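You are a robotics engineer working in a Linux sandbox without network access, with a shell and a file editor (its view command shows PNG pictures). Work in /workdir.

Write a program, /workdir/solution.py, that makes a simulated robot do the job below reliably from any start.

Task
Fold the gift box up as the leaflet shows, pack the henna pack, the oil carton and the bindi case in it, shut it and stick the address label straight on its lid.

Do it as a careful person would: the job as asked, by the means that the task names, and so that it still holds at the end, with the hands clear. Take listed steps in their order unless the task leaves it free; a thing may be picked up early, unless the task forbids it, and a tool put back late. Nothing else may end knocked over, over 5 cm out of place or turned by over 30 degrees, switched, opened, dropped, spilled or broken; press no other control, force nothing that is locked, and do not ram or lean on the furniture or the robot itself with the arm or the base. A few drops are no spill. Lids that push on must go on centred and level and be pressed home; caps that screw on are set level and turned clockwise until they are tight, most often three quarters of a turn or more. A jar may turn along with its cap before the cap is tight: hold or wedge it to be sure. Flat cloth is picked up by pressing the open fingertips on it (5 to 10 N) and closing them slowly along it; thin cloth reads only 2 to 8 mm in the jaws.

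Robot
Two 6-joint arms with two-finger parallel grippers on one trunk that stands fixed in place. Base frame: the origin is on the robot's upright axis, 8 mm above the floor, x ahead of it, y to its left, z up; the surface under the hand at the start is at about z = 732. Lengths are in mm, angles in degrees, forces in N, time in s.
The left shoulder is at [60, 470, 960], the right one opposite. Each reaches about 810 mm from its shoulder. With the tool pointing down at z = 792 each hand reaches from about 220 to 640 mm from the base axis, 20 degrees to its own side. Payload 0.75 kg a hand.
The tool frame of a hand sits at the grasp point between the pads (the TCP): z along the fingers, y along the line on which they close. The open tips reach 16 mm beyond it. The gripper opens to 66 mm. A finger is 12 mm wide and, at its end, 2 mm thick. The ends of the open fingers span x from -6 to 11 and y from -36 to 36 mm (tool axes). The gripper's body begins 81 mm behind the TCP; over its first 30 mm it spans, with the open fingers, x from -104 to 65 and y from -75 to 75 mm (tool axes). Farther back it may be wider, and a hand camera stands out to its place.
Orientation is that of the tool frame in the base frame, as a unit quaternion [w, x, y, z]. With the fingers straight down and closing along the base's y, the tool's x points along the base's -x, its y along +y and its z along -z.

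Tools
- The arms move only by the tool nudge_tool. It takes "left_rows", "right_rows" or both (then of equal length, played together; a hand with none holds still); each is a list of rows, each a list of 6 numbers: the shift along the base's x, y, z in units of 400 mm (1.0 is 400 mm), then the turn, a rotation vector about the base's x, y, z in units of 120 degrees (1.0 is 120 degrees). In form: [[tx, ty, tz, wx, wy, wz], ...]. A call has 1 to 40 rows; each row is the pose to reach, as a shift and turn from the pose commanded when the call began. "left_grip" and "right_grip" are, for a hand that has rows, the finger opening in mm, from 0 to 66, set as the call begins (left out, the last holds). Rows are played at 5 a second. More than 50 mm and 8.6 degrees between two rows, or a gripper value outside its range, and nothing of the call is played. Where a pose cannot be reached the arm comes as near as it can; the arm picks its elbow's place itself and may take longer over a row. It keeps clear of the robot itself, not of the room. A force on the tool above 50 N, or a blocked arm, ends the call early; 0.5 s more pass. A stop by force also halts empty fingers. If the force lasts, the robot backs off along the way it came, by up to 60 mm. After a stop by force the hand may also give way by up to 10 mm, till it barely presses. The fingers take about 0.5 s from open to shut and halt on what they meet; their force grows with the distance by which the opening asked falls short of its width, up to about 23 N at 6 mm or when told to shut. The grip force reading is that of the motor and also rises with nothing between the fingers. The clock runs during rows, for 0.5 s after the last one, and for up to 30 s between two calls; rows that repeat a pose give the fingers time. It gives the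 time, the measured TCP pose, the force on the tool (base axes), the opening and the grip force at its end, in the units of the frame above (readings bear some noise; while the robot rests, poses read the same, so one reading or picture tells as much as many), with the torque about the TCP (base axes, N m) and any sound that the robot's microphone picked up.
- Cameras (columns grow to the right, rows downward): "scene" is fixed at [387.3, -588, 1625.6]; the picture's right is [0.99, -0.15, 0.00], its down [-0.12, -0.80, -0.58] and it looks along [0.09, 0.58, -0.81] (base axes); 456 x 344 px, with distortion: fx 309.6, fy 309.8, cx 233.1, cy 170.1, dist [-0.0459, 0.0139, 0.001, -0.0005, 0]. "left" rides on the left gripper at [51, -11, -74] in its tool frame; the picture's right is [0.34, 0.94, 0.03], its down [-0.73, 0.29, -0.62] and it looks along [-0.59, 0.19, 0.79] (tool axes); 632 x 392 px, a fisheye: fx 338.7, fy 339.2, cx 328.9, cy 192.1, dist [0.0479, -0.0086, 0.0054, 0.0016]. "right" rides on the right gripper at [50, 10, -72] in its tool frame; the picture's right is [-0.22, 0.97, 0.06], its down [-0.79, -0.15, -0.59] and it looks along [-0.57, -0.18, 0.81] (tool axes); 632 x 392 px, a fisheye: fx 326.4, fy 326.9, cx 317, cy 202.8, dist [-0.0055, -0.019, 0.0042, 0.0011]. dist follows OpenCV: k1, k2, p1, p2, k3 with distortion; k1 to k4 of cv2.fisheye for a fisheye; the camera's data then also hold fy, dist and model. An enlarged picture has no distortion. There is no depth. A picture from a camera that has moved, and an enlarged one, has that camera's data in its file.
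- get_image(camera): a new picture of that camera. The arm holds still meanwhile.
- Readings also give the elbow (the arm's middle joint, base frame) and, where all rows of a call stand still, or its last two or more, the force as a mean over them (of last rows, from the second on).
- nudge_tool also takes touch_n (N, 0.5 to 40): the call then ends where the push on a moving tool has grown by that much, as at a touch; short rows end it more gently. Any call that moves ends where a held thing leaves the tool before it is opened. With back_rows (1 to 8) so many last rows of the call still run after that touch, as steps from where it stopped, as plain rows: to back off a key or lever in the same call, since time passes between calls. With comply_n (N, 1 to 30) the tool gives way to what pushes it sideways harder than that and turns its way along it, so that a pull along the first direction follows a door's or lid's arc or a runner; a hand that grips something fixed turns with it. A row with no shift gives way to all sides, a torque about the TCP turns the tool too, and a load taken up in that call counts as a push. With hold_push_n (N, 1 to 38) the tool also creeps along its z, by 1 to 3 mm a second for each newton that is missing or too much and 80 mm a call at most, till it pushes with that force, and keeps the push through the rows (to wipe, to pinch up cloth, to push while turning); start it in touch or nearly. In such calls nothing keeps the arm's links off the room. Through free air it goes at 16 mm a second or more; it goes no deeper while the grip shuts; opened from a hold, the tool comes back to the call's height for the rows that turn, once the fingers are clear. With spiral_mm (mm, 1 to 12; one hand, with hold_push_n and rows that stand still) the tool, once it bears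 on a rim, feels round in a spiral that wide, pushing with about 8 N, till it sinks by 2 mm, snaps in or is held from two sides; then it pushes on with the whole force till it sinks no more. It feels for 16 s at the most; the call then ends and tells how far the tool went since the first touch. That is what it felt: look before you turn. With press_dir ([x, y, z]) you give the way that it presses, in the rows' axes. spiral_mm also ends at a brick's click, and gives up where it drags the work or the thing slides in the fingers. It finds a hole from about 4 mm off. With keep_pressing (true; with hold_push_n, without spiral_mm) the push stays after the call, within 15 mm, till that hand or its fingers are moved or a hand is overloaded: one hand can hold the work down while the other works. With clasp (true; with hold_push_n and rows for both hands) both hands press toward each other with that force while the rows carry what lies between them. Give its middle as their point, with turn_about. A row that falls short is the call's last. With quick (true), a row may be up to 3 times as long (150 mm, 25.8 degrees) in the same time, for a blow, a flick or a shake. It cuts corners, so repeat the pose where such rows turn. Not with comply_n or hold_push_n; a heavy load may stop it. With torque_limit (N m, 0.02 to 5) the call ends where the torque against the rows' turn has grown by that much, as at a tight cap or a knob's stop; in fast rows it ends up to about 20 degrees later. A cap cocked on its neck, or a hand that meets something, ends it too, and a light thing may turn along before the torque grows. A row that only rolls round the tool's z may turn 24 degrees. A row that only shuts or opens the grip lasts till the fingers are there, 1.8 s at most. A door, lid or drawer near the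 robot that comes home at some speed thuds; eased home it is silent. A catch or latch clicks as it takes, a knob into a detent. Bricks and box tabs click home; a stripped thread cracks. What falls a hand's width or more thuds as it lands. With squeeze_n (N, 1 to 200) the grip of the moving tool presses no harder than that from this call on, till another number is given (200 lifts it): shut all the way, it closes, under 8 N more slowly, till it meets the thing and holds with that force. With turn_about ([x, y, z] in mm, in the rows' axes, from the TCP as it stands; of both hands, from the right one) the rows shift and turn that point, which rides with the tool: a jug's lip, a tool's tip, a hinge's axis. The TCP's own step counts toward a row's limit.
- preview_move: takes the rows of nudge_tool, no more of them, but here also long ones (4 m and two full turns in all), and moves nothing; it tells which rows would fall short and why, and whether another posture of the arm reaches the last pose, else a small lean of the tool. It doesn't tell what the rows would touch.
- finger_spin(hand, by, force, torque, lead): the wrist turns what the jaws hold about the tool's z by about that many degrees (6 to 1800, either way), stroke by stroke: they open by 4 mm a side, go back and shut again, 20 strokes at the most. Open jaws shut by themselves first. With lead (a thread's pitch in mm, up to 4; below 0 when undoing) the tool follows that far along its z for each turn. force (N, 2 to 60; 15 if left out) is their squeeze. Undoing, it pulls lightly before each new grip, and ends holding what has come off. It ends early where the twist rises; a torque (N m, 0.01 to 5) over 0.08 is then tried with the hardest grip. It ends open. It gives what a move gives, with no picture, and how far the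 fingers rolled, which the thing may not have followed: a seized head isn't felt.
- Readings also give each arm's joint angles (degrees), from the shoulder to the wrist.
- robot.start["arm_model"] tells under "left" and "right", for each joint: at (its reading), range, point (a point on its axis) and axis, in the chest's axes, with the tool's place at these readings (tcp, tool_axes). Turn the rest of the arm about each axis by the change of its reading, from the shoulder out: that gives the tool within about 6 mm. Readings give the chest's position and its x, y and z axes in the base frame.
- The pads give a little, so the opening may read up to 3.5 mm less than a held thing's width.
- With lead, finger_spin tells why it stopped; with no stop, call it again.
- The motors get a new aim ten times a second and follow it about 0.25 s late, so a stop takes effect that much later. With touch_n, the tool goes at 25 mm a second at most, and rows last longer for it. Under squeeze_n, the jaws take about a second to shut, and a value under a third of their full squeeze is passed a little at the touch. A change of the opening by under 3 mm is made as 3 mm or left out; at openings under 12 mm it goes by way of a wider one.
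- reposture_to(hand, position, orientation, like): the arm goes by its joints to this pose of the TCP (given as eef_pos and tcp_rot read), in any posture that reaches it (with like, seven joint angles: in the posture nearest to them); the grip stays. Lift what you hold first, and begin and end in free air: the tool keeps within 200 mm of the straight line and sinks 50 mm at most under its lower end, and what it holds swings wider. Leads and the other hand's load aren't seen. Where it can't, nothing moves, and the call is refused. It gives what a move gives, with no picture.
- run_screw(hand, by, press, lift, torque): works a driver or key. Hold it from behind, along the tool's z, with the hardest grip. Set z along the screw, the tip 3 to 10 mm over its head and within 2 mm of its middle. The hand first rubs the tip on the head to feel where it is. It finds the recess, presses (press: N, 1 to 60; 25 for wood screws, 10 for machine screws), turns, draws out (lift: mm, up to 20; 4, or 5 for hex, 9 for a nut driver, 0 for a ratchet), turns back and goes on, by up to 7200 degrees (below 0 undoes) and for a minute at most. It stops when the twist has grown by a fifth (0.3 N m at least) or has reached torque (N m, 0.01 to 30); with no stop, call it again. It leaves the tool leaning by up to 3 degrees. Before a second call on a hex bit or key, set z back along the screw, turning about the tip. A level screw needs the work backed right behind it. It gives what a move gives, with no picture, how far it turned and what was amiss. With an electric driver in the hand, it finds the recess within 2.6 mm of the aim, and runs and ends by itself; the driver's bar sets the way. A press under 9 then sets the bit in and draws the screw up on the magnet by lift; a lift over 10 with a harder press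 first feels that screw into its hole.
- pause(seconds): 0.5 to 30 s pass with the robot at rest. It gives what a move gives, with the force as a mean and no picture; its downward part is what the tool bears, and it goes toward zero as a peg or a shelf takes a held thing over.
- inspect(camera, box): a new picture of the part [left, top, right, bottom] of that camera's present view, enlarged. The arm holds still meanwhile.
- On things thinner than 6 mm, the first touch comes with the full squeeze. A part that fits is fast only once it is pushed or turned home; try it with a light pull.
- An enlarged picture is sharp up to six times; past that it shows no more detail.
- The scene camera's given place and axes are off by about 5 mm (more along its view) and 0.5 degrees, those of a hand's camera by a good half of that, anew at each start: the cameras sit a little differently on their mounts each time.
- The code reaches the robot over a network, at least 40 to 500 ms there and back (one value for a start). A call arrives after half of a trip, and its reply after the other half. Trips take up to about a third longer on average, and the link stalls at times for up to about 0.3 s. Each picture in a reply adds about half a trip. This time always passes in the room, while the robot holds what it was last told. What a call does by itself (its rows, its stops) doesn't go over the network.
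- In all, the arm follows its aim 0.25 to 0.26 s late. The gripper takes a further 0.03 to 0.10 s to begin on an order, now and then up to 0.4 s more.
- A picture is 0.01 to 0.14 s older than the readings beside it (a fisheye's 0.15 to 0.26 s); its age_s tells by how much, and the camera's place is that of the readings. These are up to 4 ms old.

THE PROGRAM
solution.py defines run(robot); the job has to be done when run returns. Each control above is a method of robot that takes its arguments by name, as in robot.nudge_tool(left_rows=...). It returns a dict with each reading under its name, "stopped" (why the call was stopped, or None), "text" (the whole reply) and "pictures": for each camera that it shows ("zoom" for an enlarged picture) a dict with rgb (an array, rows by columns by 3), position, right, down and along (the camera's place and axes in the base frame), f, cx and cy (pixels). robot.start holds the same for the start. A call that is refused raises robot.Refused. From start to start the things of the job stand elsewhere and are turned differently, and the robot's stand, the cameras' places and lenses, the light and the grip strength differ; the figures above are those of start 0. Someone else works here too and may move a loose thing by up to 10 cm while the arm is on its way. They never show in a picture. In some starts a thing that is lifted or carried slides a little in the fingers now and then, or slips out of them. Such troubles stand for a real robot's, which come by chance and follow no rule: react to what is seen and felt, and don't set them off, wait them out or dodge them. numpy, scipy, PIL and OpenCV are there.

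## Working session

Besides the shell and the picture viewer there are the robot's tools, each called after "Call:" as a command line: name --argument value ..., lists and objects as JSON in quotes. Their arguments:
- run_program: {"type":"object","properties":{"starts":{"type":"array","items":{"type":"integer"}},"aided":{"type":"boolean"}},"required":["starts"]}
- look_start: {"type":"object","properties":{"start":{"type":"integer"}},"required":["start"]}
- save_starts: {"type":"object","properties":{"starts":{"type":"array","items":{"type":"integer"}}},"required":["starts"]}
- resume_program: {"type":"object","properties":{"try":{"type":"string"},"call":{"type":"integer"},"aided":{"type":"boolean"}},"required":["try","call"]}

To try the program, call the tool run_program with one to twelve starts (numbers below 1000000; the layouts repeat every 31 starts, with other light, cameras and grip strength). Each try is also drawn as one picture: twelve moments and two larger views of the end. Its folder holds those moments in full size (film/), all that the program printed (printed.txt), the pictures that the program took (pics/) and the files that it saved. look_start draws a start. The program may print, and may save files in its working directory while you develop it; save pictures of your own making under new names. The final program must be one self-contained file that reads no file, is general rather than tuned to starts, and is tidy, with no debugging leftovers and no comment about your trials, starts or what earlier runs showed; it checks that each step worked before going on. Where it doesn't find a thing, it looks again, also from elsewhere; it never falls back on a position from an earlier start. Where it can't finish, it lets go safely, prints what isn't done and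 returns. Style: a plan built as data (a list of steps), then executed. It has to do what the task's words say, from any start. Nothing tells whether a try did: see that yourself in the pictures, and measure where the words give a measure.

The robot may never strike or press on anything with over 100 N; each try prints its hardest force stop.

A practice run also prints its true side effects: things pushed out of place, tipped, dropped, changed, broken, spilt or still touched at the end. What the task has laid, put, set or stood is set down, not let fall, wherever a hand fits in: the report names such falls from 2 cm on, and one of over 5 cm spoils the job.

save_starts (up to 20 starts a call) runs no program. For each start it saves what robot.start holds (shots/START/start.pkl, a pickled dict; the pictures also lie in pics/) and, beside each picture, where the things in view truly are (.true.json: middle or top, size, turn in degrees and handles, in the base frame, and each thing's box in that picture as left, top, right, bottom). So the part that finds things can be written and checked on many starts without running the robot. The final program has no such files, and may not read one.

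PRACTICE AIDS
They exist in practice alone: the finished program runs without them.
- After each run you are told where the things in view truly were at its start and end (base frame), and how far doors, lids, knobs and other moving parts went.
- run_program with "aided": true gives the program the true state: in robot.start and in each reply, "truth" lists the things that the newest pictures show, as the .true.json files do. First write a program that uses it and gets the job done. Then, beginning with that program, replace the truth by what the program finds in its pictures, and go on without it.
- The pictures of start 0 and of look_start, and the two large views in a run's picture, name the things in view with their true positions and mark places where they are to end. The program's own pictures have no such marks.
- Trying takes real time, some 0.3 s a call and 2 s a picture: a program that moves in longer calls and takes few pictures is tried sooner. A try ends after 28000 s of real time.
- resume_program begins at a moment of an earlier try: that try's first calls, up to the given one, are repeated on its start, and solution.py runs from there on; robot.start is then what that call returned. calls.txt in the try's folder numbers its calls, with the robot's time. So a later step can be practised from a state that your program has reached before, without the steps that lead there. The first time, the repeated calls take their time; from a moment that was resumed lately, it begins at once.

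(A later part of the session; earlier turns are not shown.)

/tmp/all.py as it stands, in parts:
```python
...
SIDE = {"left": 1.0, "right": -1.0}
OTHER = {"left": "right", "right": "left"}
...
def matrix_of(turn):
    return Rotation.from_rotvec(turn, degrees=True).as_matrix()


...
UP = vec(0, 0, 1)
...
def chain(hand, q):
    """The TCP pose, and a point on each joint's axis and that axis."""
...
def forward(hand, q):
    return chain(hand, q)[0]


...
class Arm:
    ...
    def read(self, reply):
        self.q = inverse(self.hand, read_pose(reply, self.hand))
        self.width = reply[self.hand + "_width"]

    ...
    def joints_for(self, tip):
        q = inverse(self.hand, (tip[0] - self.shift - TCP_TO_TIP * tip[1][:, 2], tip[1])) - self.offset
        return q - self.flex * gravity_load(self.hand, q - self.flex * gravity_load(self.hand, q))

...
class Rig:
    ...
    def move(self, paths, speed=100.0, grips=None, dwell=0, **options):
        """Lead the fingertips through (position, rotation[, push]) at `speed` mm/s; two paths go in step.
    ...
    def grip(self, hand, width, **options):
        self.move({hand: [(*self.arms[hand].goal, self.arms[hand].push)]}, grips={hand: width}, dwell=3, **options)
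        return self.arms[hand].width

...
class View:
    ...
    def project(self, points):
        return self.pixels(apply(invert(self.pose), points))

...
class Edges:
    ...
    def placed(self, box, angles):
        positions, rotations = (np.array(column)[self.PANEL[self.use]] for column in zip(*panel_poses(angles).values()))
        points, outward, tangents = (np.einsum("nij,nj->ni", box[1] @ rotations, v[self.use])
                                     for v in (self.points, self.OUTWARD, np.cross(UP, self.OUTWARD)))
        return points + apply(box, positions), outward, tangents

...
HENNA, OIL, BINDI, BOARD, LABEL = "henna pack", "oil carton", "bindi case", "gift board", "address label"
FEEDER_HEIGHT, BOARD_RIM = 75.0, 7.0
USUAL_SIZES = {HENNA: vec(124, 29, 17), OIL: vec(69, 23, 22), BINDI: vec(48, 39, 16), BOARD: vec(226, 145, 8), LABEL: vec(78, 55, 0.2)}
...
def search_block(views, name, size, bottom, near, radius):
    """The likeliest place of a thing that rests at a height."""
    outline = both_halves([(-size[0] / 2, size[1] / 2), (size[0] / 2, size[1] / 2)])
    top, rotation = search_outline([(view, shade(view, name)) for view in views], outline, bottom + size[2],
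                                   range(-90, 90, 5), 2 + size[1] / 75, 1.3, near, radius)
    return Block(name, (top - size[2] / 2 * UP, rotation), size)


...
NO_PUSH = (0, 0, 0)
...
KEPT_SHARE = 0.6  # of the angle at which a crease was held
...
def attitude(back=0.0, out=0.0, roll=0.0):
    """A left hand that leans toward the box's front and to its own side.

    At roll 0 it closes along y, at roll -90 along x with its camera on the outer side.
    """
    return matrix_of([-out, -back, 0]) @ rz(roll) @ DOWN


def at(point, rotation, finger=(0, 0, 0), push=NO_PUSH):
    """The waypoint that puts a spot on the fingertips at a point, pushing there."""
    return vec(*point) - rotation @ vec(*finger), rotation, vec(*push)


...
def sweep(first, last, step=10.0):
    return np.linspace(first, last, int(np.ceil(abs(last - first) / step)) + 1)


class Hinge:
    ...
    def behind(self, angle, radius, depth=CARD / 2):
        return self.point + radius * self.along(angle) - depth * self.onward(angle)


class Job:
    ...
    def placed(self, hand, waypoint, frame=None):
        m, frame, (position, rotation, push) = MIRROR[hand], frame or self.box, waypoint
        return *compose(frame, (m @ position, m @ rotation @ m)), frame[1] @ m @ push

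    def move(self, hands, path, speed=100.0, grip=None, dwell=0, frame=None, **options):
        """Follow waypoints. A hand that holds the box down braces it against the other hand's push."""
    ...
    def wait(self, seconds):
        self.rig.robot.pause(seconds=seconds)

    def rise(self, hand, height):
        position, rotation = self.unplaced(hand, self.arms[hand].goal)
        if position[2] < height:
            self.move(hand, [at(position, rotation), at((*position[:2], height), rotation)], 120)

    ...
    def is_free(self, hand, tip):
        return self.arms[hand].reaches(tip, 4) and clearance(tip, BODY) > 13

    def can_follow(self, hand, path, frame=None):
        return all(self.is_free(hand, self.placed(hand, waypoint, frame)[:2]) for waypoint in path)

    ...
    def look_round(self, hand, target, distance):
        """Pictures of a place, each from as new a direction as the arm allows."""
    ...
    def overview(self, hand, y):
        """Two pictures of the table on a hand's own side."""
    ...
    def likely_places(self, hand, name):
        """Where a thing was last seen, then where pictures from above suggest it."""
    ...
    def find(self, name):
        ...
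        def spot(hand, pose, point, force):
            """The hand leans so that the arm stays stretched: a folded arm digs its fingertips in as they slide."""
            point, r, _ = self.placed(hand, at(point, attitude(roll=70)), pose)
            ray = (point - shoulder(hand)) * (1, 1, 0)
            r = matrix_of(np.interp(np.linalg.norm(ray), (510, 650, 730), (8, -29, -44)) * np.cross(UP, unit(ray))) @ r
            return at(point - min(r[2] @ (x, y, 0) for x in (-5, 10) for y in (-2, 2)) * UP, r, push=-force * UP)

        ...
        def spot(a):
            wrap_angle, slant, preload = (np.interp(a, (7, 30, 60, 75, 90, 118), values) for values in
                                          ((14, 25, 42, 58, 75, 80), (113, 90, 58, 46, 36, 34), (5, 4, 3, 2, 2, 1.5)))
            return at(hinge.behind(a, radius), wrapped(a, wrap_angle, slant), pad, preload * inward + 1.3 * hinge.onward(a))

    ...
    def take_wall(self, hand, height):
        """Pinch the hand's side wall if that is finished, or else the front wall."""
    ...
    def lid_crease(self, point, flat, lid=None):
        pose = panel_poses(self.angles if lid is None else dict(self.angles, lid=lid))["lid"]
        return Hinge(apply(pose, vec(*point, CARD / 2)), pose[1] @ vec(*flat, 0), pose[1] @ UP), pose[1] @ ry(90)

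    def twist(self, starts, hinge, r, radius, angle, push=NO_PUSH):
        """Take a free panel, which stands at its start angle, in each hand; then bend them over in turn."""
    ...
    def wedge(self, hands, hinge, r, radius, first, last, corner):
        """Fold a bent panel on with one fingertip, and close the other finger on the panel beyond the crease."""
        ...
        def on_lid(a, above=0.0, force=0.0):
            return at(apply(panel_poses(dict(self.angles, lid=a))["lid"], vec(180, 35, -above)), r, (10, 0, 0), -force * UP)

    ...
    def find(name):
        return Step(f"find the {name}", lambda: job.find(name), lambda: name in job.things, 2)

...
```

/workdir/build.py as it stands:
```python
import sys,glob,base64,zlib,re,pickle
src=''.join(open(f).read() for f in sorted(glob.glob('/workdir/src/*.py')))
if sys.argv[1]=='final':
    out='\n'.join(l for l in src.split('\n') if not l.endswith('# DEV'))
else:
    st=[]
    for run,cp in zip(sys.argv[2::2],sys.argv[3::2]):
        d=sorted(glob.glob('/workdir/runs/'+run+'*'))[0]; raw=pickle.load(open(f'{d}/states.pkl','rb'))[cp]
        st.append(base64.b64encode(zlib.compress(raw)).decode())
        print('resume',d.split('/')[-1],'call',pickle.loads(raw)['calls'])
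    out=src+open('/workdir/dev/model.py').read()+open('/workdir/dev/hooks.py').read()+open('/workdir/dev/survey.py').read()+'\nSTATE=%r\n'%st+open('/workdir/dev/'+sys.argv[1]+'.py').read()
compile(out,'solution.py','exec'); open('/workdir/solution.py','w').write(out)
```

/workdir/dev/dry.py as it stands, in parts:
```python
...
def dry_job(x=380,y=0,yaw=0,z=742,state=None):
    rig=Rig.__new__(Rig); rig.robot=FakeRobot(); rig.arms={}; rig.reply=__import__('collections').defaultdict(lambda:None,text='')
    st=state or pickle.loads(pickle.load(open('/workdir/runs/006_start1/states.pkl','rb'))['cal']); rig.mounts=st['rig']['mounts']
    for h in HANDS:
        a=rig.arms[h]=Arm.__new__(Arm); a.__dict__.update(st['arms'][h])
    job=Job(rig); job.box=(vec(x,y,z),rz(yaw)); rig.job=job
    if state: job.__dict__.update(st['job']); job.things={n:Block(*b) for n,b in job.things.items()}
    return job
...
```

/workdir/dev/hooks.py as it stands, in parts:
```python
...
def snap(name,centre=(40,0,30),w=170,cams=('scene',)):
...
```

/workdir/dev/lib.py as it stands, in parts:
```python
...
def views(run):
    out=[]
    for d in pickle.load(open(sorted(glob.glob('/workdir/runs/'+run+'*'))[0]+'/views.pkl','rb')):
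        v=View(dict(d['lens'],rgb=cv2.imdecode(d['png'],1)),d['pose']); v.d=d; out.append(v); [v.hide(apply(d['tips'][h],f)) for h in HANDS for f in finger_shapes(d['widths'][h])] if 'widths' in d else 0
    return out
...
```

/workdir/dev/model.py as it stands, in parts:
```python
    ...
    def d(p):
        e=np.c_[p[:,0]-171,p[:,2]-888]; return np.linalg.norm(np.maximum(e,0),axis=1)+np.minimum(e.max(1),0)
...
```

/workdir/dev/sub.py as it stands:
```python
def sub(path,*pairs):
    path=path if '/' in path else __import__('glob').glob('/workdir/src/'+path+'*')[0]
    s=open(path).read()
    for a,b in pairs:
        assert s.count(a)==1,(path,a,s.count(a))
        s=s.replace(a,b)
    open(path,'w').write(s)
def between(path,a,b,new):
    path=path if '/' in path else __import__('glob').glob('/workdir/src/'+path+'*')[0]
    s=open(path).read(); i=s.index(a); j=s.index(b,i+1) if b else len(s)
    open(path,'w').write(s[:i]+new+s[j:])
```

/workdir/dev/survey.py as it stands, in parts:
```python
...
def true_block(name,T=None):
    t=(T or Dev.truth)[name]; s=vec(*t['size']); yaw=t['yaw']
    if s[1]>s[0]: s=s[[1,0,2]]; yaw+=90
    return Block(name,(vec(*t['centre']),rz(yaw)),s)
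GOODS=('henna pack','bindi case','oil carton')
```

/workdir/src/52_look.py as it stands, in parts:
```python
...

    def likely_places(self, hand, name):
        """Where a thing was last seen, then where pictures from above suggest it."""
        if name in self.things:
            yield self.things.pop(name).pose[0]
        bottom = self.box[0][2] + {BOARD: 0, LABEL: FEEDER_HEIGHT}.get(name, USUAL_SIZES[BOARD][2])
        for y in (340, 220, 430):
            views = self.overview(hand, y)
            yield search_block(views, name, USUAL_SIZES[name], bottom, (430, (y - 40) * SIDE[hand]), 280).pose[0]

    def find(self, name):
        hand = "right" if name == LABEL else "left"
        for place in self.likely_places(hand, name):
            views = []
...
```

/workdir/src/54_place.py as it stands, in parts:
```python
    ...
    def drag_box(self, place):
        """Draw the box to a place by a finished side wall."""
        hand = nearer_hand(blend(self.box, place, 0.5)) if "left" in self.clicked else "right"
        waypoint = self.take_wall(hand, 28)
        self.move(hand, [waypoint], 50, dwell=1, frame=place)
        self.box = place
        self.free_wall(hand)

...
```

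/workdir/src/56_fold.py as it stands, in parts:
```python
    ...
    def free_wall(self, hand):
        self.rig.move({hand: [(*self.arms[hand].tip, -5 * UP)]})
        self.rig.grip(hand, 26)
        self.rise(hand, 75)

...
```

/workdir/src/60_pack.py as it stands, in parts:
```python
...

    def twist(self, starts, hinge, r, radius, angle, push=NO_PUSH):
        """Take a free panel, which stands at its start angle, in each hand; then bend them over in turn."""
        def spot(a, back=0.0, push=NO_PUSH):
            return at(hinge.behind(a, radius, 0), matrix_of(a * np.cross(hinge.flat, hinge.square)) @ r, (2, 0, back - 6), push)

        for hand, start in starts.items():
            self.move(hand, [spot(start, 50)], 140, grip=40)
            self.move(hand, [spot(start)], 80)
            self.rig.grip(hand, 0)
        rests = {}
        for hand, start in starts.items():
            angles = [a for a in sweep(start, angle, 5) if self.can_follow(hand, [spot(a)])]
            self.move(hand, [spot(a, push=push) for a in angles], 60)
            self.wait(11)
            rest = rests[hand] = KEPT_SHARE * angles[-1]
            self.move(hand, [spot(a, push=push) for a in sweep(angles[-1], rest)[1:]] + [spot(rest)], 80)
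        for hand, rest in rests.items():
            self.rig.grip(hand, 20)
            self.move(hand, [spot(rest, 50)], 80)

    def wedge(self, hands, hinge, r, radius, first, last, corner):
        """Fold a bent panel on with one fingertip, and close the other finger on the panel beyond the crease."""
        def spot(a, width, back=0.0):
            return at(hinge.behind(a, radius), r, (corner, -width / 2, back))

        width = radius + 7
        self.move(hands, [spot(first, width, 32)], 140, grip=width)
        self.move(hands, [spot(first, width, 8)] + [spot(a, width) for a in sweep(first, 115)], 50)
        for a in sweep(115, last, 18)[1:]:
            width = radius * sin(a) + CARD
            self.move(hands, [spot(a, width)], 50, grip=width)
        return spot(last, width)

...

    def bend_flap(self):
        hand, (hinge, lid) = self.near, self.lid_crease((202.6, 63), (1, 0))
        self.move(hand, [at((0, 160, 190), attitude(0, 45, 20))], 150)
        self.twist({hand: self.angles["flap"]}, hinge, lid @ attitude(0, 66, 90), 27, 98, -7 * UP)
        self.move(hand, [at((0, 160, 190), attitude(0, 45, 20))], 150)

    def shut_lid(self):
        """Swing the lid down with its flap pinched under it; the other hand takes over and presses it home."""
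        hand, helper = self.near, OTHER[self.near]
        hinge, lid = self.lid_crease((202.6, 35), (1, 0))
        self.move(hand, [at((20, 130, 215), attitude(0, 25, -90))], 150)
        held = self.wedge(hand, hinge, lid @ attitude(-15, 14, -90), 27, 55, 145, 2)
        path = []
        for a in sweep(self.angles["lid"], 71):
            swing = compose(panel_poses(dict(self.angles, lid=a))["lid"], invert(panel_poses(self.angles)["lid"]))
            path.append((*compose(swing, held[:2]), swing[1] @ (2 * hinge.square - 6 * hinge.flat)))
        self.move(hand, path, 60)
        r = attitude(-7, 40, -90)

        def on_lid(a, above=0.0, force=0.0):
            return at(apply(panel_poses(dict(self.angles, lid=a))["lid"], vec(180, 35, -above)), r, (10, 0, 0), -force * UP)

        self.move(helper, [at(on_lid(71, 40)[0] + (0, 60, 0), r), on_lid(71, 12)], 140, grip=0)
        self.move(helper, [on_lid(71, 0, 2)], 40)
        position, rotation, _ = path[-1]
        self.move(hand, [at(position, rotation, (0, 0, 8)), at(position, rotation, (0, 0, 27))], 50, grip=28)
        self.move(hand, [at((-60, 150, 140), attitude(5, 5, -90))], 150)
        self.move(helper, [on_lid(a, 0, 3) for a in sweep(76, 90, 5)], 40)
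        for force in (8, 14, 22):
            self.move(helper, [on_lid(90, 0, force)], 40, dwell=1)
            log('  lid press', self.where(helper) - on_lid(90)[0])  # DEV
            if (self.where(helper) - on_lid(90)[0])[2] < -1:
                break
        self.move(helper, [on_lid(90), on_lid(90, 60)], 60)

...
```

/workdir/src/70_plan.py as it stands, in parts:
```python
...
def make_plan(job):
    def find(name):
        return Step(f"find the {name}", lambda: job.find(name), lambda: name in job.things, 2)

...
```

View /workdir/pics/m.png

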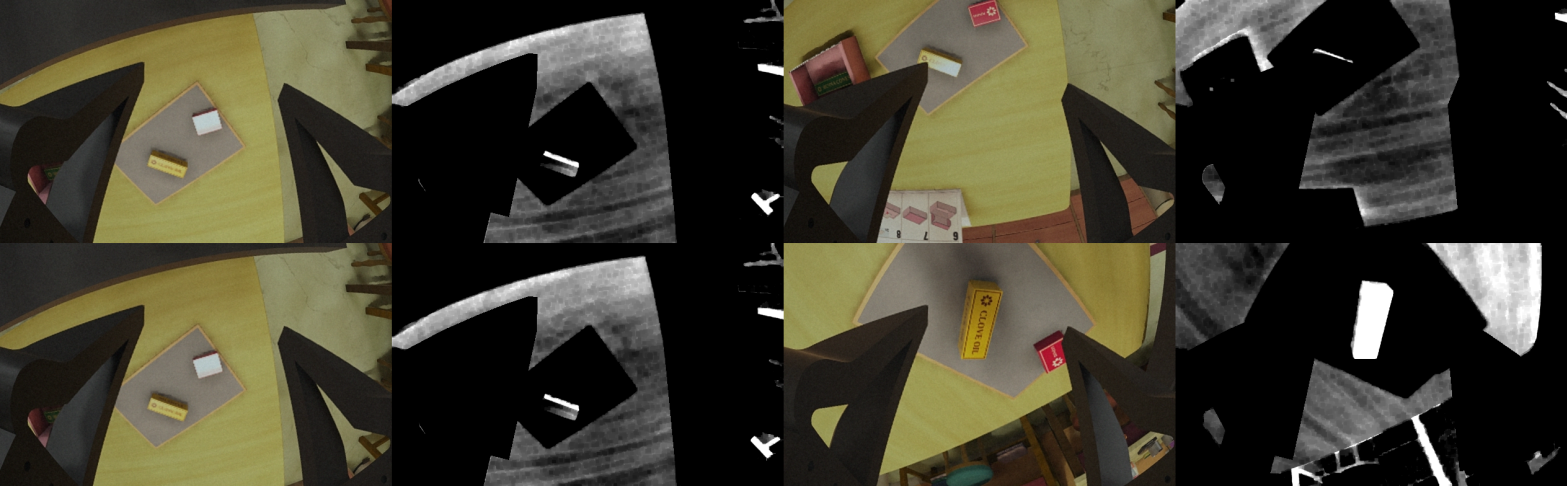

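```bash
cd /workdir && cat > dev/t43.py <<'E'
exec(open('/workdir/dev/lib.py').read())
def one(run):
    V=views(run); T=V[-1].d['truth']
    if BOARD not in T: return run+' no board'
    B=true_block(BOARD,T); out=[]
    vs=[v for v in V if v.d['cam']=='left' and v.d['box'] is not None and np.linalg.norm(v.pose[0]-B.pose[0])<330 and np.linalg.norm(v.project(B.pose[0])-(316,150))<90][:3]
    if not vs: return run+' none'
    for g in GOODS:
        if g not in vs[-1].d['truth']: continue
        t=true_block(g,vs[-1].d['truth'])
        out.append([int(np.linalg.norm((search_block(vs[:k],g,USUAL_SIZES[g],vs[0].d['box'][0][2]+8,B.pose[0],120).pose[0]-t.pose[0])[:2])) for k in (1,2,3)])
    return '%s %d %s'%(run,len(vs),out)
from multiprocessing import Pool
print('\n'.join(Pool(2).map(one,[d.split('/')[-1] for d in sorted(glob.glob('runs/055*')+glob.glob('runs/061*'))])))
E
python3 dev/t43.py
```

```text
055_start0 3 [[2, 2, 4], [6, 6, 6], [15, 4, 5]]
055_start11 3 [[5, 5, 5], [5, 3, 3], [4, 2, 2]]
055_start13 3 [[7, 6, 5], [1, 1, 1], [7, 4, 1]]
055_start14 3 [[4, 1, 4], [8, 9, 7], [3, 3, 3]]
055_start15 3 [[6, 3, 3], [5, 3, 3], [104, 1, 1]]
055_start16 3 [[4, 3, 1], [8, 8, 5], [30, 2, 1]]
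055_start17 3 [[6, 6, 6], [10, 7, 8], [11, 9, 9]]
055_start19 3 [[9, 7, 7], [5, 3, 2], [2, 4, 4]]
055_start2 3 [[11, 9, 8], [0, 3, 7], [5, 3, 3]]
055_start4 3 [[3, 5, 7], [9, 11, 13], [100, 10, 10]]
055_start6 3 [[38, 3, 6], [3, 3, 3], [5, 3, 3]]
055_start9 3 [[5, 6, 6], [8, 8, 8], [5, 6, 7]]
061_start0 2 [[2, 4, 4], [6, 6, 6], [12, 4, 4]]
061_start14 2 [[6, 4, 4], [7, 7, 7], [5, 5, 5]]
061_start2 2 [[8, 9, 9], [1, 1, 1], [5, 3, 3]]
061_start4 2 [[3, 3, 3], [6, 7, 7], [102, 18, 18]]
061_start6 2 [[40, 6, 6], [5, 5, 5], [5, 5, 5]]
061_start9 2 [[8, 5, 5], [8, 6, 6], [5, 5, 5]]
```

```bash
cd /workdir && python3 - <<'E'
exec(open('/workdir/dev/sub.py').read())
between('52','    def likely_places(','    def find(','''    def likely_places(self, hand, name):
        """Where a thing was last seen, where a gift shows on the board, then where pictures from above suggest it."""
        if name in self.things:
            yield self.things.pop(name).pose[0]
        size, bottom = USUAL_SIZES[name], self.box[0][2] + {BOARD: 0, LABEL: FEEDER_HEIGHT}.get(name, USUAL_SIZES[BOARD][2])
        if name not in (BOARD, LABEL):
            board = self.things[BOARD].pose[0]
            yield search_block(itertools.islice(self.look_round(hand, board, 270), 3), name, size, bottom, board, 120).pose[0]
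        for y in (340, 220, 430):
            yield search_block(self.overview(hand, y), name, size, bottom, (430, (y - 40) * SIDE[hand]), 280).pose[0]

''')
between('60','        rests = {}','    def wedge(','''        held = {}
        for hand, start in starts.items():
            angles = [a for a in sweep(start, angle, 5) if self.can_follow(hand, [spot(a)])]
            held[hand] = angles[-1]
            self.move(hand, [spot(a, push=push) for a in angles], 60)
            self.wait(11)
            self.move(hand, [spot(a, push=push) for a in angles[::-1] if a > 0.41 * held[hand]], 80)
        for hand, angle in held.items():
            self.move(hand, [spot(KEPT_SHARE * angle)], 80)
            self.rig.grip(hand, 20)
            self.move(hand, [spot(KEPT_SHARE * angle, 50), spot(0, 50)], 100)

''')
sub('56',("self.rig.grip(hand, 26)\n        self.rise(hand, 75)","self.rig.grip(hand, 38)\n        self.rise(hand, 75)"))
sub('54',("self.take_wall(hand, 28)","self.take_wall(hand, 31)"))
E
python3 dev/dryfull.py "[4,16]" | grep -v "raise_side\|fold_ears\|shut_lid"
```

```text
== 4 ['[381. -90.] -8', '[ 357. -100.] 4', '[375.   0.] 0', '[375.   0.] 0']
  drag_box/make_room R card -0 cam lid 10
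  twist/bend_wings R hands 7 rail/rail 22
  twist/bend_wings R hands 7 rail/rail 4
== 16 ['[363. -80.] 4', '[363. -80.] 4', '[363. -15.] -8', '[363. -15.] -8']
  twist/bend_wings R hands 7 rail/rail 22
  twist/bend_wings R hands 7 rail/rail 4
```

```bash
cd /workdir && python3 build.py full 072 s21
```

```text
resume 072_start4 call 536
```

Call:
resume_program --try "072_start4" --call 536 --aided true

```text
start 4: the program ran to its end; ended at 1225 s after 68 calls; force stops 0; side effects: none; picture: runs/073_start4/film.png
truly, at the start (base frame, mm): gift box middle [319.0, -152.0, 733.0], turned -83.0 degrees; henna pack middle [439.0, 193.0, 747.0], turned -153.0 degrees; gift box inside top [323.0, -152.0, 734.0], turned -83.0 degrees; oil carton middle [421.0, 252.0, 751.0], turned 56.0 degrees; bindi case middle [354.0, 344.0, 746.0], turned -85.0 degrees; address label middle [396.0, -400.0, 806.0], turned -120.0 degrees; gift box back wall middle [396.0, -143.0, 733.0], turned to -0.0 degrees (shut 90.0, open 0.0); gift box right back ear middle [407.0, -250.0, 733.0], turned to 0.0 degrees (shut 90.0, open 0.0); gift board middle [404.0, 267.0, 735.0], turned -155.0 degrees; gift box lid middle [472.0, -134.0, 733.0], turned to -0.0 degrees (shut 90.0, open 0.0); gift box right outer wall middle [332.0, -267.0, 733.0], turned to -0.0 degrees (shut 90.0, open 0.0); gift box right lid wing middle [484.0, -230.0, 733.0], turned to 0.0 degrees (shut 90.0, open 0.0); gift box left back ear middle [382.0, -37.0, 733.0], turned to 0.0 degrees (shut 90.0, open 0.0); gift box right wall top middle [335.0, -296.0, 733.0], turned to -0.0 degrees (shut 90.0, open 0.0); gift box front wall middle [241.0, -161.0, 733.0], turned to 0.0 degrees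 (shut 90.0, open 0.0); gift box left lid wing middle [462.0, -39.0, 733.0], turned to 0.0 degrees (shut 90.0, open 0.0)
truly, at the end (base frame, mm): gift box middle [574.0, 0.0, 733.0], turned -92.0 degrees; henna pack middle [582.0, -3.0, 743.0], turned 74.0 degrees; gift box inside top [578.0, 0.0, 734.0], turned -92.0 degrees; bindi case middle [548.0, 39.0, 741.0], turned 178.0 degrees; gift board middle [404.0, 267.0, 735.0], turned -155.0 degrees; gift box right wall top middle [571.0, -85.0, 786.0], turned to 89.9 degrees (shut 90.0, open 0.0); gift box left wall top middle [576.0, 85.0, 786.0], turned to 82.4 degrees (shut 90.0, open 0.0); gift box right outer wall middle [571.0, -88.0, 759.0], turned to 89.5 degrees (shut 90.0, open 0.0); gift box left outer wall middle [577.0, 89.0, 759.0], turned to 89.5 degrees (shut 90.0, open 0.0); gift box right inner wall middle [571.0, -81.0, 760.0], turned to 89.3 degrees (shut 90.0, open 0.0); gift box right lid wing middle [595.0, -78.0, 832.0], turned to 88.8 degrees (shut 90.0, open 0.0); gift box left inner wall middle [576.0, 81.0, 761.0], turned to 96.8 degrees (shut 90.0, open 0.0); gift box left lid wing middle [600.0, 77.0, 832.0], turned to 89.0 degrees (shut 90.0, open 0.0); gift box front wall middle [522.0, 2.0, 759.0], turned to 89.5 degrees (shut 90.0, open 0.0); gift box right back ear middle [600.0, -86.0, 758.0], turned to 89.4 degrees (shut 90.0, open 0.0); label feeder middle [434.0, -422.0, 769.0], turned -120.0 degrees
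truly, parts that move: gift box back wall turns from 90 (shut) to 0 (open) degrees: -0 at the start, -0 to 91.6 on the way, 90.4 at the end; gift box right back ear turns from 90 (shut) to 0 (open) degrees: 0 at the start, 0 to 89.9 on the way, 89.4 at the end; gift box lid turns from 90 (shut) to 0 (open) degrees: -0 at the start, -0.9 to 13.5 on the way, 10 at the end; gift box right outer wall turns from 90 (shut) to 0 (open) degrees: -0 at the start, -0 to 90.5 on the way, 89.5 at the end; gift box right lid wing turns from 90 (shut) to 0 (open) degrees: 0 at the start, -0.3 to 149 on the way, 88.8 at the end; gift box left back ear turns from 90 (shut) to 0 (open) degrees: 0 at the start, 0 to 99.4 on the way, 89.4 at the end; gift box right wall top turns from 90 (shut) to 0 (open) degrees: -0 at the start, -0 to 98.2 on the way, 89.9 at the end; gift box front wall turns from 90 (shut) to 0 (open) degrees: 0 at the start, 0 to 91.6 on the way, 89.5 at the end
FAILED 23 the box does not look as it should
```

```bash
cd /workdir && ./R 073
```

```text
== 073_start4 s23 call 581 t 1158 cpu 6
#### 21 bend the lid's wings
  seen [385.  -1.] -1.2 err [-1.  -0.7] 0.2 Lw 76/74 Lt 90/82 Li 90/97 Rw 73/73
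#### 22 crease the lid's wings
  seen [393.   1.] -2.1 err [-0.2 -0.3] 0.1 Lw 94/89 Lt 90/82 Li 90/97 Rw 86/89
#### 23 bend the tuck flap
  seen [393.   1.] -2.1 err [-186.5    7.6] 0.4 lid 2/10 flap 0/-8 Lw 94/89 Lt 90/82 Li 90/97
FAILED 23 Traceback (most recent call last):
<run_path>.Failed: the box does not look as it should
14:33
```

```bash
cd /workdir && ./V 073 22 23 200 | head -24; echo; grep -A16 "checkpoint wings" runs/051*/log.txt | cut -c1-160
```

```text
#### 22 crease the lid's wings
#565 L [30 160 170] e[-0.3 1.6 -3.6] F[-5 2 0] w66 R [30 -160 170] e[-1.8 -2.2 -1.3] F[-5 -2 0] w66 | F=90 
#566 L [38 118 125] e[-0.6 -0.3 -2.1] F[-1 -0 2] w36 R [38 -118 125] e[-1.4 -0.5 -0.2] F[1 0 2] w36 |  
#567 L [39 68 113] e[1.7 2.4 -0.7] F[-5 4 1] w36 R [39 -68 113] e[1.8 -1.9 -0 ] F[-4 -3 1] w36 | box[389,5,733] Lw=106 Rw=105 
#568 L [37 62 113] e[3.7 4.2 -1.1] F[-4 4 2] w26 R [37 -62 113] e[3.5 -3.6 -0.3] F[-4 -4 2] w26 | box[385,5,733] Lw=119 Rw=119 
#569 L [39 58 113] e[3.8 4.1 -1.7] F[-5 5 2] w20 R [39 -58 113] e[3.8 -3 0.7] F[-2 -4 2] w22 | box[384,4,733] y0 lid=3 Lw=135 Rw=134 
#570 L [41 54 113] e[3.9 4.5 -2.4] F[-4 4 2] w15 R [41 -54 113] e[3.7 -4 -0.1] F[-3 -4 1] w16 | box[384,5,733] y-1 lid=4 Lw=149 Rw=149 
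#572 L [35 62 113] e[-1.2 0.3 -1 ] F[5 -4 -3] w50 R [35 -62 113] e[0.2 -0.2 -1.6] F[4 3 -3] w50 | box[388,7,733] y-2 Lw=89 Rw=89 
#573 L [31 114 128] e[0.8 -0.2 -0.1] F[5 -2 -3] w50 R [31 -114 128] e[1.8 -0.3 -0.4] F[3 2 -3] w50 |  
  seen [393.   1.] -2.1 err [-0.2 -0.3] 0.1 Lw 94/89 Lt 90/82 Li 90/97 Rw 86/89
== checkpoint s23 call 581 t 1158 cpu 6 box[388, 7, 733] y-2 t0 F=90? B=89? lid=4? Lfe=89 Lbe=89? Lo=90 Lt=82 Li=97 Lw=89 Rfe=89 Rbe=89? Ro=90 Rt=90 Ri=89 Rw=89
#### 23 bend the tuck flap
#582 L [-0 160 190] e[0.5 -0.6 0.1] F[5 -2 -2] w66 |  
#583 L [42 104 195] e[0.8 -0.2 -1.3] F[-0 1 2] w40 |  
#584 L [43 58 175] e[0.1 -0 -0.8] F[-5 2 2] w40 |  
#585 L [43 58 175] e[1.2 -0.4 -2 ] F[-4 3 2] w2 | lid=3 
#586 L [22 58 148] e[-3.6 1.9 -17.6] F[-3 1 2] w2 | box[557,4,784] y-3 t69 B=90 lid=14 flap=15 
#588 L [27 58 168] e[-1 2.2 -8.3] F[-1 0 -0] w2 | box[549,3,778] y-2 t63 lid=8 flap=-23 
#589 L [24 58 163] e[0.8 1.5 -3 ] F[2 -0 1] w2 | box[544,1,776] y-3 t60 lid=10 flap=-8 
#590 L [24 58 163] e[-0.1 0.8 -2.4] F[1 -1 2] w20 | box[547,1,774] t55 lid=11 
#591 L [42 104 195] e[-0.1 0.2 -2.4] F[-6 2 0] w20 | box[574,0,733] y-2 t0 lid=10 
#592 L [-0 160 190] e[0.6 -0.7 -0.5] F[5 -2 -2] w20 |  
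  seen [393.   1.] -2.1 err [-186.5    7.6] 0.4 lid 2/10 flap 0/-8 Lw 94/89 Lt 90/82 Li 90/97
FAILED 23 Traceback (most recent call last):

== checkpoint wings call 339 t 838 cpu 1 box[375, 13, 745] y0 t0 F=89? B=89? lid=1 Lfe=90? Lbe=89? Lo=90 Lt=86 Li=94 Lw=88 Rfe=89 Rbe=89? Ro=90 Rt=93 Ri=86 Rw=8
#340 L [-0 160 190] e[0.3 0.1 0.8] F[4 -2 -2] w50 |  
#341 L [52 104 196] e[0.8 0.6 -1.3] F[-4 2 1] w40 |  
#342 L [52 58 175] e[-2 -0.5 -1.2] F[-4 3 1] w40 |  
#343 L [52 58 175] e[-1.5 -0.4 -1.7] F[-4 2 2] w2 | lid=2 
#344 L [29 58 149] e[-0.7 -0.6 3 ] F[-4 5 14] w2 | box[376,14,745] y-1 t1 B=90 lid=7 flap=93 
#346 L [35 58 168] e[-0.3 0.2 -0.4] F[-1 -0 -4] w2 | t0 lid=4 flap=42 
#347 L [35 58 168] e[0 0.4 1.1] F[0 -0 -3] w20 | flap=43 
#348 L [21 104 182] e[1 -0.4 0.1] F[4 -4 -3] w20 |  
#349 L [-0 160 190] e[0.9 0.2 1.4] F[-1 -0 -2] w20 |  
  snap 2 flap box[376, 14, 745] y-1 t0 F=89? B=90? lid=4? flap=43 Lfe=90? Lbe=89? Lo=90 Lt=86 Li=94 Lw=88 Rfe=89? Rbe=89 Ro=90 Rt=93 Ri=86 Rw=82
  relocate [376.    14.33 744.69] -0.7
== checkpoint flap call 350 t 870 cpu 1 box[376, 14, 745] y-1 t0 F=89? B=90? lid=4? flap=43 Lfe=90? Lbe=89? Lo=90 Lt=86 Li=94 Lw=88 Rfe=89? Rbe=89 Ro=90 Rt=93 R
#351 R [-15 -175 125] e[1.2 0.4 2.4] F[-2 -4 -0] w50 |  
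#352 L [20 130 215] e[-0.2 -0 -2.5] F[-1 2 -2] w20 |  
#353 L [46 40 195] e[-0.9 0.1 0.5] F[-7 6 -2] w34 |  
#354 L [38 33 138] e[0.9 1.2 4.4] F[-4 5 5] w34 | lid=5 flap=112 
```

```bash
cd /workdir && cat > dev/t44.py <<'E'
import sys; sys.argv=['x']
exec(open('/workdir/dev/dry.py').read())
st=pickle.loads(pickle.load(open('runs/073_start4/states.pkl','rb'))['s23']); job=dry_job(state=st)
hinge,lid=job.lid_crease((202.6,63),(1,0)); r=lid@attitude(0,66,90); arm=job.arms['left']
for a in sweep(0,98,10):
    t=job.placed('left',at(hinge.behind(a,27,0),matrix_of(a*np.cross(hinge.flat,hinge.square))@r,(2,0,-6)))[:2]; q=arm.joints_for(t)
    _,points,axes=chain('left',q); lead=arm.COMPLIANCE*np.sum(np.cross(t[0]-points,-7*UP)*axes,1)/1000
    print(round(a),q.round(),job.is_free('left',t),(forward('left',q+lead)[0]-forward('left',q)[0]).round(1),lead.round(2))
R=pickle.load(open('runs/073_start4/rec.pkl','rb'))
for x in R:
    if x['call'] in(585,586,588): print(x['arms']['left']['q'].round(1),x['arms']['left']['aim'].round(1),x['o']['left_joint angles'],x['o']['left_ft_torque'],x['o']['clock'])
E
python3 dev/t44.py; grep -n "^58[5-8]" runs/073_start4/calls.txt | cut -c1-120; ls runs/073_start4/film
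```

```text
0 [ 29.  30. 100.  87.  54.  53.] True [ -3.3   2.8 -12.6] [ 0.    0.78  0.6  -0.8  -0.38  0.06]
10 [ 30.  28. 104.  94.  51.  39.] True [ -3.3   2.9 -12.6] [ 0.    0.78  0.61 -0.73 -0.42  0.06]
20 [ 31.  27. 108. 102.  48.  23.] True [ -3.4   2.9 -12.7] [ 0.    0.78  0.62 -0.66 -0.48  0.05]
29 [ 33.  26. 112. 111.  47.   6.] True [ -3.4   3.  -12.8] [ 0.    0.78  0.63 -0.58 -0.54  0.05]
39 [ 34.  26. 115. 120.  48. -11.] True [ -3.5   3.  -12.9] [ 0.    0.78  0.63 -0.51 -0.61  0.04]
49 [ 35.  27. 118. 129.  51. -28.] True [ -3.5   3.  -13. ] [ 0.    0.78  0.62 -0.44 -0.67  0.04]
59 [ 36.  29. 120. 136.  56. -43.] True [ -3.6   2.8 -12.9] [ 0.    0.78  0.61 -0.38 -0.71  0.03]
69 [ 36.  31. 121. 141.  61. -57.] True [ -3.5   2.6 -12.8] [ 0.    0.78  0.59 -0.33 -0.73  0.03]
78 [ 37.  34. 121. 145.  67. -69.] True [ -3.4   2.4 -12.6] [ 0.    0.78  0.57 -0.28 -0.75  0.03]
88 [ 37.  38. 120. 147.  73. -80.] True [ -3.3   2.1 -12.4] [ 0.    0.78  0.55 -0.25 -0.76  0.03]
98 [ 37.  41. 119. 147.  79. -90.] True [ -3.1   1.8 -12.2] [ 0.    0.78  0.53 -0.23 -0.76  0.03]
[29.1 30.6 99.5 87.3 54.4 53.3] [29.1 30.2 99.9 87.4 54.4 53.1] [29.1, 30.8, 0.0, 99.4, 87.3, 54.5, 53.3] [0.07, -0.01, 0.02] 1170.9
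[ 36.8  42.5 119.4 146.9  77.6 -89.3] [ 36.8  41.3 118.9 147.1  78.7 -89.9] [36.8, 42.6, 0.0, 119.3, 146.8, 77.6, -89.4] [0.19, 0.26, 0.05] 1175.9
[ 34.3  27.3 117.1 124.8  49.1 -20.3] [ 34.4  26.7 116.8 124.9  49.5 -19.7] [34.3, 27.4, 0.0, 117.0, 124.7, 49.1, -20.3] [-0.11, -0.27, 0.04] 1190.5
585:585 1170.9 s nudge_tool
586:586 1175.9 s nudge_tool
587:587 1187.5 s pause
588:588 1190.5 s nudge_tool
00_505s.png
01_561s.png
02_591s.png
03_656s.png
04_692s.png
05_771s.png
06_814s.png
07_904s.png
08_953s.png
09_1068s.png
10_1126s.png
11_1225s.png
```

```bash
cd /workdir && cat > dev/e64.py <<'E'
def experiment(job):
    hinge,lid=job.lid_crease((202.6,63),(1,0)); r=lid@attitude(0,66,90)
    for a in (0,5,10,15,20,25,30,35,40,50,60):
        job.move('left',[at(hinge.behind(a,27,0),matrix_of(a*np.cross(hinge.flat,hinge.square))@r,(2,0,-6),-7*UP)],60)
        if a in(0,20,35,60): snap('a%d'%a,(20,0,100),200,('scene','right'))
E
python3 build.py e64 073 585
```

```text
resume 073_start4 call 585
```

Call:
resume_program --try "073_start4" --call 585 --aided true

```text
start 4: the program ran to its end; ended at 1181 s after 19 calls; force stops 0; side effects: bk box flap is still touched; picture: runs/074_start4/film.png
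truly, at the start (base frame, mm): gift box middle [319.0, -152.0, 733.0], turned -83.0 degrees; henna pack middle [439.0, 193.0, 747.0], turned -153.0 degrees; gift box inside top [323.0, -152.0, 734.0], turned -83.0 degrees; oil carton middle [421.0, 252.0, 751.0], turned 56.0 degrees; bindi case middle [354.0, 344.0, 746.0], turned -85.0 degrees; address label middle [396.0, -400.0, 806.0], turned -120.0 degrees; gift box back wall middle [396.0, -143.0, 733.0], turned to -0.0 degrees (shut 90.0, open 0.0); gift box right back ear middle [407.0, -250.0, 733.0], turned to 0.0 degrees (shut 90.0, open 0.0); gift board middle [404.0, 267.0, 735.0], turned -155.0 degrees; gift box lid middle [472.0, -134.0, 733.0], turned to -0.0 degrees (shut 90.0, open 0.0); gift box right outer wall middle [332.0, -267.0, 733.0], turned to -0.0 degrees (shut 90.0, open 0.0); gift box right lid wing middle [484.0, -230.0, 733.0], turned to 0.0 degrees (shut 90.0, open 0.0); gift box left back ear middle [382.0, -37.0, 733.0], turned to 0.0 degrees (shut 90.0, open 0.0); gift box right wall top middle [335.0, -296.0, 733.0], turned to -0.0 degrees (shut 90.0, open 0.0); gift box front wall middle [241.0, -161.0, 733.0], turned to 0.0 degrees (shut 90.0, open 0.0); gift box left lid wing middle [462.0, -39.0, 733.0], turned to 0.0 degrees (shut 90.0, open 0.0)
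truly, at the end (base frame, mm): gift box middle [453.0, 7.0, 740.0], turned -92.0 degrees; henna pack middle [469.0, 7.0, 753.0], turned 88.0 degrees; gift box inside top [456.0, 7.0, 742.0], turned -92.0 degrees; oil carton middle [439.0, -28.0, 752.0], turned 87.0 degrees; bindi case middle [430.0, 45.0, 746.0], turned 178.0 degrees; address label middle [396.0, -400.0, 806.0], turned -120.0 degrees; gift box tuck flap middle [405.0, 9.0, 883.0], turned to 16.7 degrees (shut 90.0, open 0.0); gift box left lid wing middle [449.0, 84.0, 823.0], turned to 89.0 degrees (shut 90.0, open 0.0); gift box left wall top middle [448.0, 92.0, 793.0], turned to 82.4 degrees (shut 90.0, open 0.0); gift box lid middle [460.0, 6.0, 836.0], turned to 34.2 degrees (shut 90.0, open 0.0); gift box left inner wall middle [452.0, 88.0, 768.0], turned to 96.8 degrees (shut 90.0, open 0.0); gift box left outer wall middle [452.0, 95.0, 766.0], turned to 89.5 degrees (shut 90.0, open 0.0); gift box right lid wing middle [443.0, -70.0, 823.0], turned to 88.8 degrees (shut 90.0, open 0.0); gift box front wall middle [398.0, 9.0, 758.0], turned to 89.5 degrees (shut 90.0, open 0.0); gift box right wall top middle [442.0, -78.0, 792.0], turned to 89.9 degrees (shut 90.0, open 0.0); gift box right front ear middle [416.0, -77.0, 761.0], turned to 89.4 degrees (shut 90.0, open 0.0)
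truly, parts that move: gift box back wall turns from 90 (shut) to 0 (open) degrees: -0 at the start, -0 to 91.4 on the way, 91.4 at the end; gift box right back ear turns from 90 (shut) to 0 (open) degrees: 0 at the start, 0 to 89.4 on the way, 89.4 at the end; gift box lid turns from 90 (shut) to 0 (open) degrees: -0 at the start, -0 to 34.2 on the way, 34.2 at the end; gift box right outer wall turns from 90 (shut) to 0 (open) degrees: -0 at the start, -0 to 89.5 on the way, 89.5 at the end; gift box right lid wing turns from 90 (shut) to 0 (open) degrees: 0 at the start, -0.3 to 149 on the way, 88.8 at the end; gift box left back ear turns from 90 (shut) to 0 (open) degrees: 0 at the start, 0 to 0 on the way, 0 at the end; gift box right wall top turns from 90 (shut) to 0 (open) degrees: -0 at the start, -0 to 90 on the way, 89.9 at the end; gift box front wall turns from 90 (shut) to 0 (open) degrees: 0 at the start, 0 to 89.5 on the way, 89.5 at the end
```

```bash
cd /workdir && ./L 074
```

```text
runs/074_start4
14:38
#586 L [43 58 175] e[0.7 -0.2 -2 ] F[1 1 11] w2 | box[388,7,733] y-2 t0 F=90 B=89 lid=4 Lfe=89 Lbe=89 Lo=90 Lt=82 Li=97 Lw=89 Rfe=89 Rbe=89 Ro=90 Rt=90 Ri=89 Rw=89 
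  snap 2 a0 box[388, 7, 733] y-2 t0 F=90? B=89? lid=4 Lfe=89? Lbe=89? Lo=90? Lt=82 Li=97 Lw=89 Rfe=89 Rbe=89? Ro=90 Rt=90 Ri=89 Rw=89
#589 L [41 58 175] e[-1.3 -0.2 -2.1] F[4 -1 4] w2 | lid=5 flap=2 
#590 L [39 58 174] e[-2.6 -0.6 -2.2] F[3 -2 3] w2 | lid=6 flap=6 
#591 L [37 58 174] e[-3.3 -1.2 -2.6] F[3 -1 4] w2 | box[390,6,733] lid=8 flap=9 
#592 L [35 58 173] e[-4.2 -0.7 -3.8] F[3 -1 2] w2 | box[396,6,733] y-3 lid=12 flap=10 
  snap 4 a20 box[396, 6, 733] y-3 t0 F=90? B=89? lid=12 flap=10 Lfe=89? Lbe=89? Lo=90 Lt=82 Li=97 Lw=89 Rfe=89 Rbe=89? Ro=90 Rt=90 Ri=89? Rw=89
#595 L [33 58 172] e[-3.5 -0.3 -5.7] F[3 -2 2] w2 | box[405,6,733] y-2 lid=16 
#596 L [32 58 171] e[-4.1 0.1 -6.8] F[4 -1 2] w2 | box[409,6,733] y-3 lid=18 flap=12 
#597 L [30 58 170] e[-4.7 0 -7.9] F[3 -2 -1] w2 | box[412,6,733] y-2 lid=20 flap=15 
  snap 6 a35 box[412, 6, 733] y-2 t0 F=90? B=89? lid=20 flap=15 Lfe=89? Lbe=89? Lo=90 Lt=82 Li=97 Lw=89 Rfe=89 Rbe=89? Ro=90 Rt=90 Ri=89? Rw=89
#600 L [29 58 169] e[-4.6 0.5 -10.9] F[1 0 6] w2 | box[419,6,733] lid=25 
#601 L [26 58 166] e[-4.8 1.8 -13.7] F[1 0 3] w2 | box[430,7,734] t1 lid=30 flap=17 
#602 L [24 58 162] e[-4.4 2.1 -13.3] F[2 -1 3] w2 | box[453,7,740] t8 B=91 lid=34 
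  snap 8 a60 box[453, 7, 740] y-2 t8 F=90 B=91? lid=34 flap=17 Lfe=89? Lbe=89? Lo=90 Lt=82 Li=97 Lw=89 Rfe=89 Rbe=89? Ro=90? Rt=90 Ri=89? Rw=89
END box[453, 7, 740] y-2 t8 F=90 B=91? lid=34 flap=17 Lfe=89? Lbe=89? Lo=90 Lt=82 Li=97 Lw=89 Rfe=89 Rbe=89? Ro=90? Rt=90 Ri=89? Rw=89
```

```bash
cd /workdir
python3 - <<'E'
exec(open('/workdir/dev/sub.py').read())
sub('60',('radius, angle, push=NO_PUSH):','radius, angle):'),
('''        def spot(a, back=0.0, push=NO_PUSH):
            return at(hinge.behind(a, radius, 0), matrix_of(a * np.cross(hinge.flat, hinge.square)) @ r, (2, 0, back - 6), push)''',
'''        def spot(a, back=0.0):
            return at(hinge.behind(a, radius, 0), matrix_of(a * np.cross(hinge.flat, hinge.square)) @ r, (2, 0, back - 6))'''),
('[spot(a, push=push) for a in angles]','[spot(a) for a in angles]'),('[spot(a, push=push) for a in angles[::-1]','[spot(a) for a in angles[::-1]'),
('''    def bend_flap(self):
''','''    def pin_wall(self, hand):
        """Hold the box down by a side wall's top, clear of the lid's way."""
        r, edge = attitude(0, 32, 0), (2, 2, 0)
        self.move(hand, [at((0, 86, z), r, edge) for z in (95, 64)], 150, grip=0, dwell=1)
        self.move(hand, [at((0, 86, 56), r, edge, down * UP) for down in (0, -21)], 30)

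    def bend_flap(self):
'''),
('''        self.move(hand, [at((0, 160, 190), attitude(0, 45, 20))], 150)
        self.twist({hand: self.angles["flap"]}, hinge, lid @ attitude(0, 66, 90), 27, 98, -7 * UP)''',
'''        self.pin_wall(OTHER[hand])
        self.move(hand, [at((0, 160, 190), attitude(0, 45, 20))], 150)
        self.twist({hand: self.angles["flap"]}, hinge, lid @ attitude(0, 66, 90), 27, 100)'''),
('''        self.move(hand, [at((20, 130, 215), attitude(0, 25, -90))], 150)
        held = self.wedge(hand, hinge, lid @ attitude(-15, 14, -90), 27, 55, 145, 2)''',
'''        self.pin_wall(helper)
        self.move(hand, [at((20, 130, 215), attitude(0, 25, -90))], 150)
        held = self.wedge(hand, hinge, lid @ attitude(-15, 14, -90), 27, self.angles["flap"], 145, 2)'''),
("swing[1] @ (2 * hinge.square - 6 * hinge.flat)","swing[1] @ (2 * hinge.square - (6 - a / 20) * hinge.flat)"),
("        self.move(helper, [at(on_lid(71, 40)[0] + (0, 60, 0), r), on_lid(71, 12)], 140, grip=0)",
 "        self.rise(helper, 70)\n        self.move(helper, [at(on_lid(71, 40)[0] + (0, 90, 0), r), on_lid(71, 12)], 140)"))
E
python3 dev/dryfull.py "[4,16,9,14]" | grep -v "raise_side\|fold_ears\|bend_wings\|rail lid"; python3 build.py full 073 s23
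```

```text
== 4 ['[381. -90.] -8', '[ 357. -100.] 4', '[375.   0.] 0', '[375.   0.] 0']
  drag_box/make_room R card -0 cam lid 10
  pin_wall/shut_lid L card 2 rail flap 1
  shut_lid L card 2 rail flap 0
  wedge/shut_lid L card 2 rail flap 0
  rise/shut_lid L card 2 rail flap 0
  shut_lid L card -4 rail flap 1
== 16 ['[363. -80.] 4', '[363. -80.] 4', '[363. -15.] -8', '[363. -15.] -8']
  pin_wall/shut_lid L card 2 rail flap 1
  shut_lid L card 2 rail flap 0
  wedge/shut_lid L card 2 rail flap 0
  rise/shut_lid L card 2 rail flap 0
  shut_lid L card -4 rail flap 1
  shut_lid R plate -0 rail 2
  shut_lid R plate -3 rail 1
== 9 ['[375.  45.] 0', '[375.   0.] 0', '[375.   0.] 0', '[375.   0.] 0']
  pin_wall/shut_lid L card 2 rail flap 1
  shut_lid L card 2 rail flap 0
  wedge/shut_lid L jump -28 3; card 2 rail flap 0
  wedge/shut_lid L card 2 rail flap 0
  rise/shut_lid L card 2 rail flap 0
  shut_lid L card -4 rail flap 1
== 14 ['[375.  55.] 0', '[375.  55.] 0', '[375.   5.] 0', '[375.   5.] 0']
  pin_wall/shut_lid R card 2 rail flap 1
  shut_lid L card 2 rail flap 0
  wedge/shut_lid L jump -26 3; card 2 rail flap 0
  wedge/shut_lid L card 2 rail flap 0
  rise/shut_lid R card 2 rail flap 0
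  shut_lid R card -4 rail flap 1

resume 073_start4 call 581
```

```bash
cd /workdir && sed -i 's/r, edge = attitude(0, 32, 0), (2, 2, 0)/r, edge = attitude(0, 37, 0), (2, 2, 0)/' src/60_pack.py && python3 build.py full 073 s23
```

```text
resume 073_start4 call 581
```

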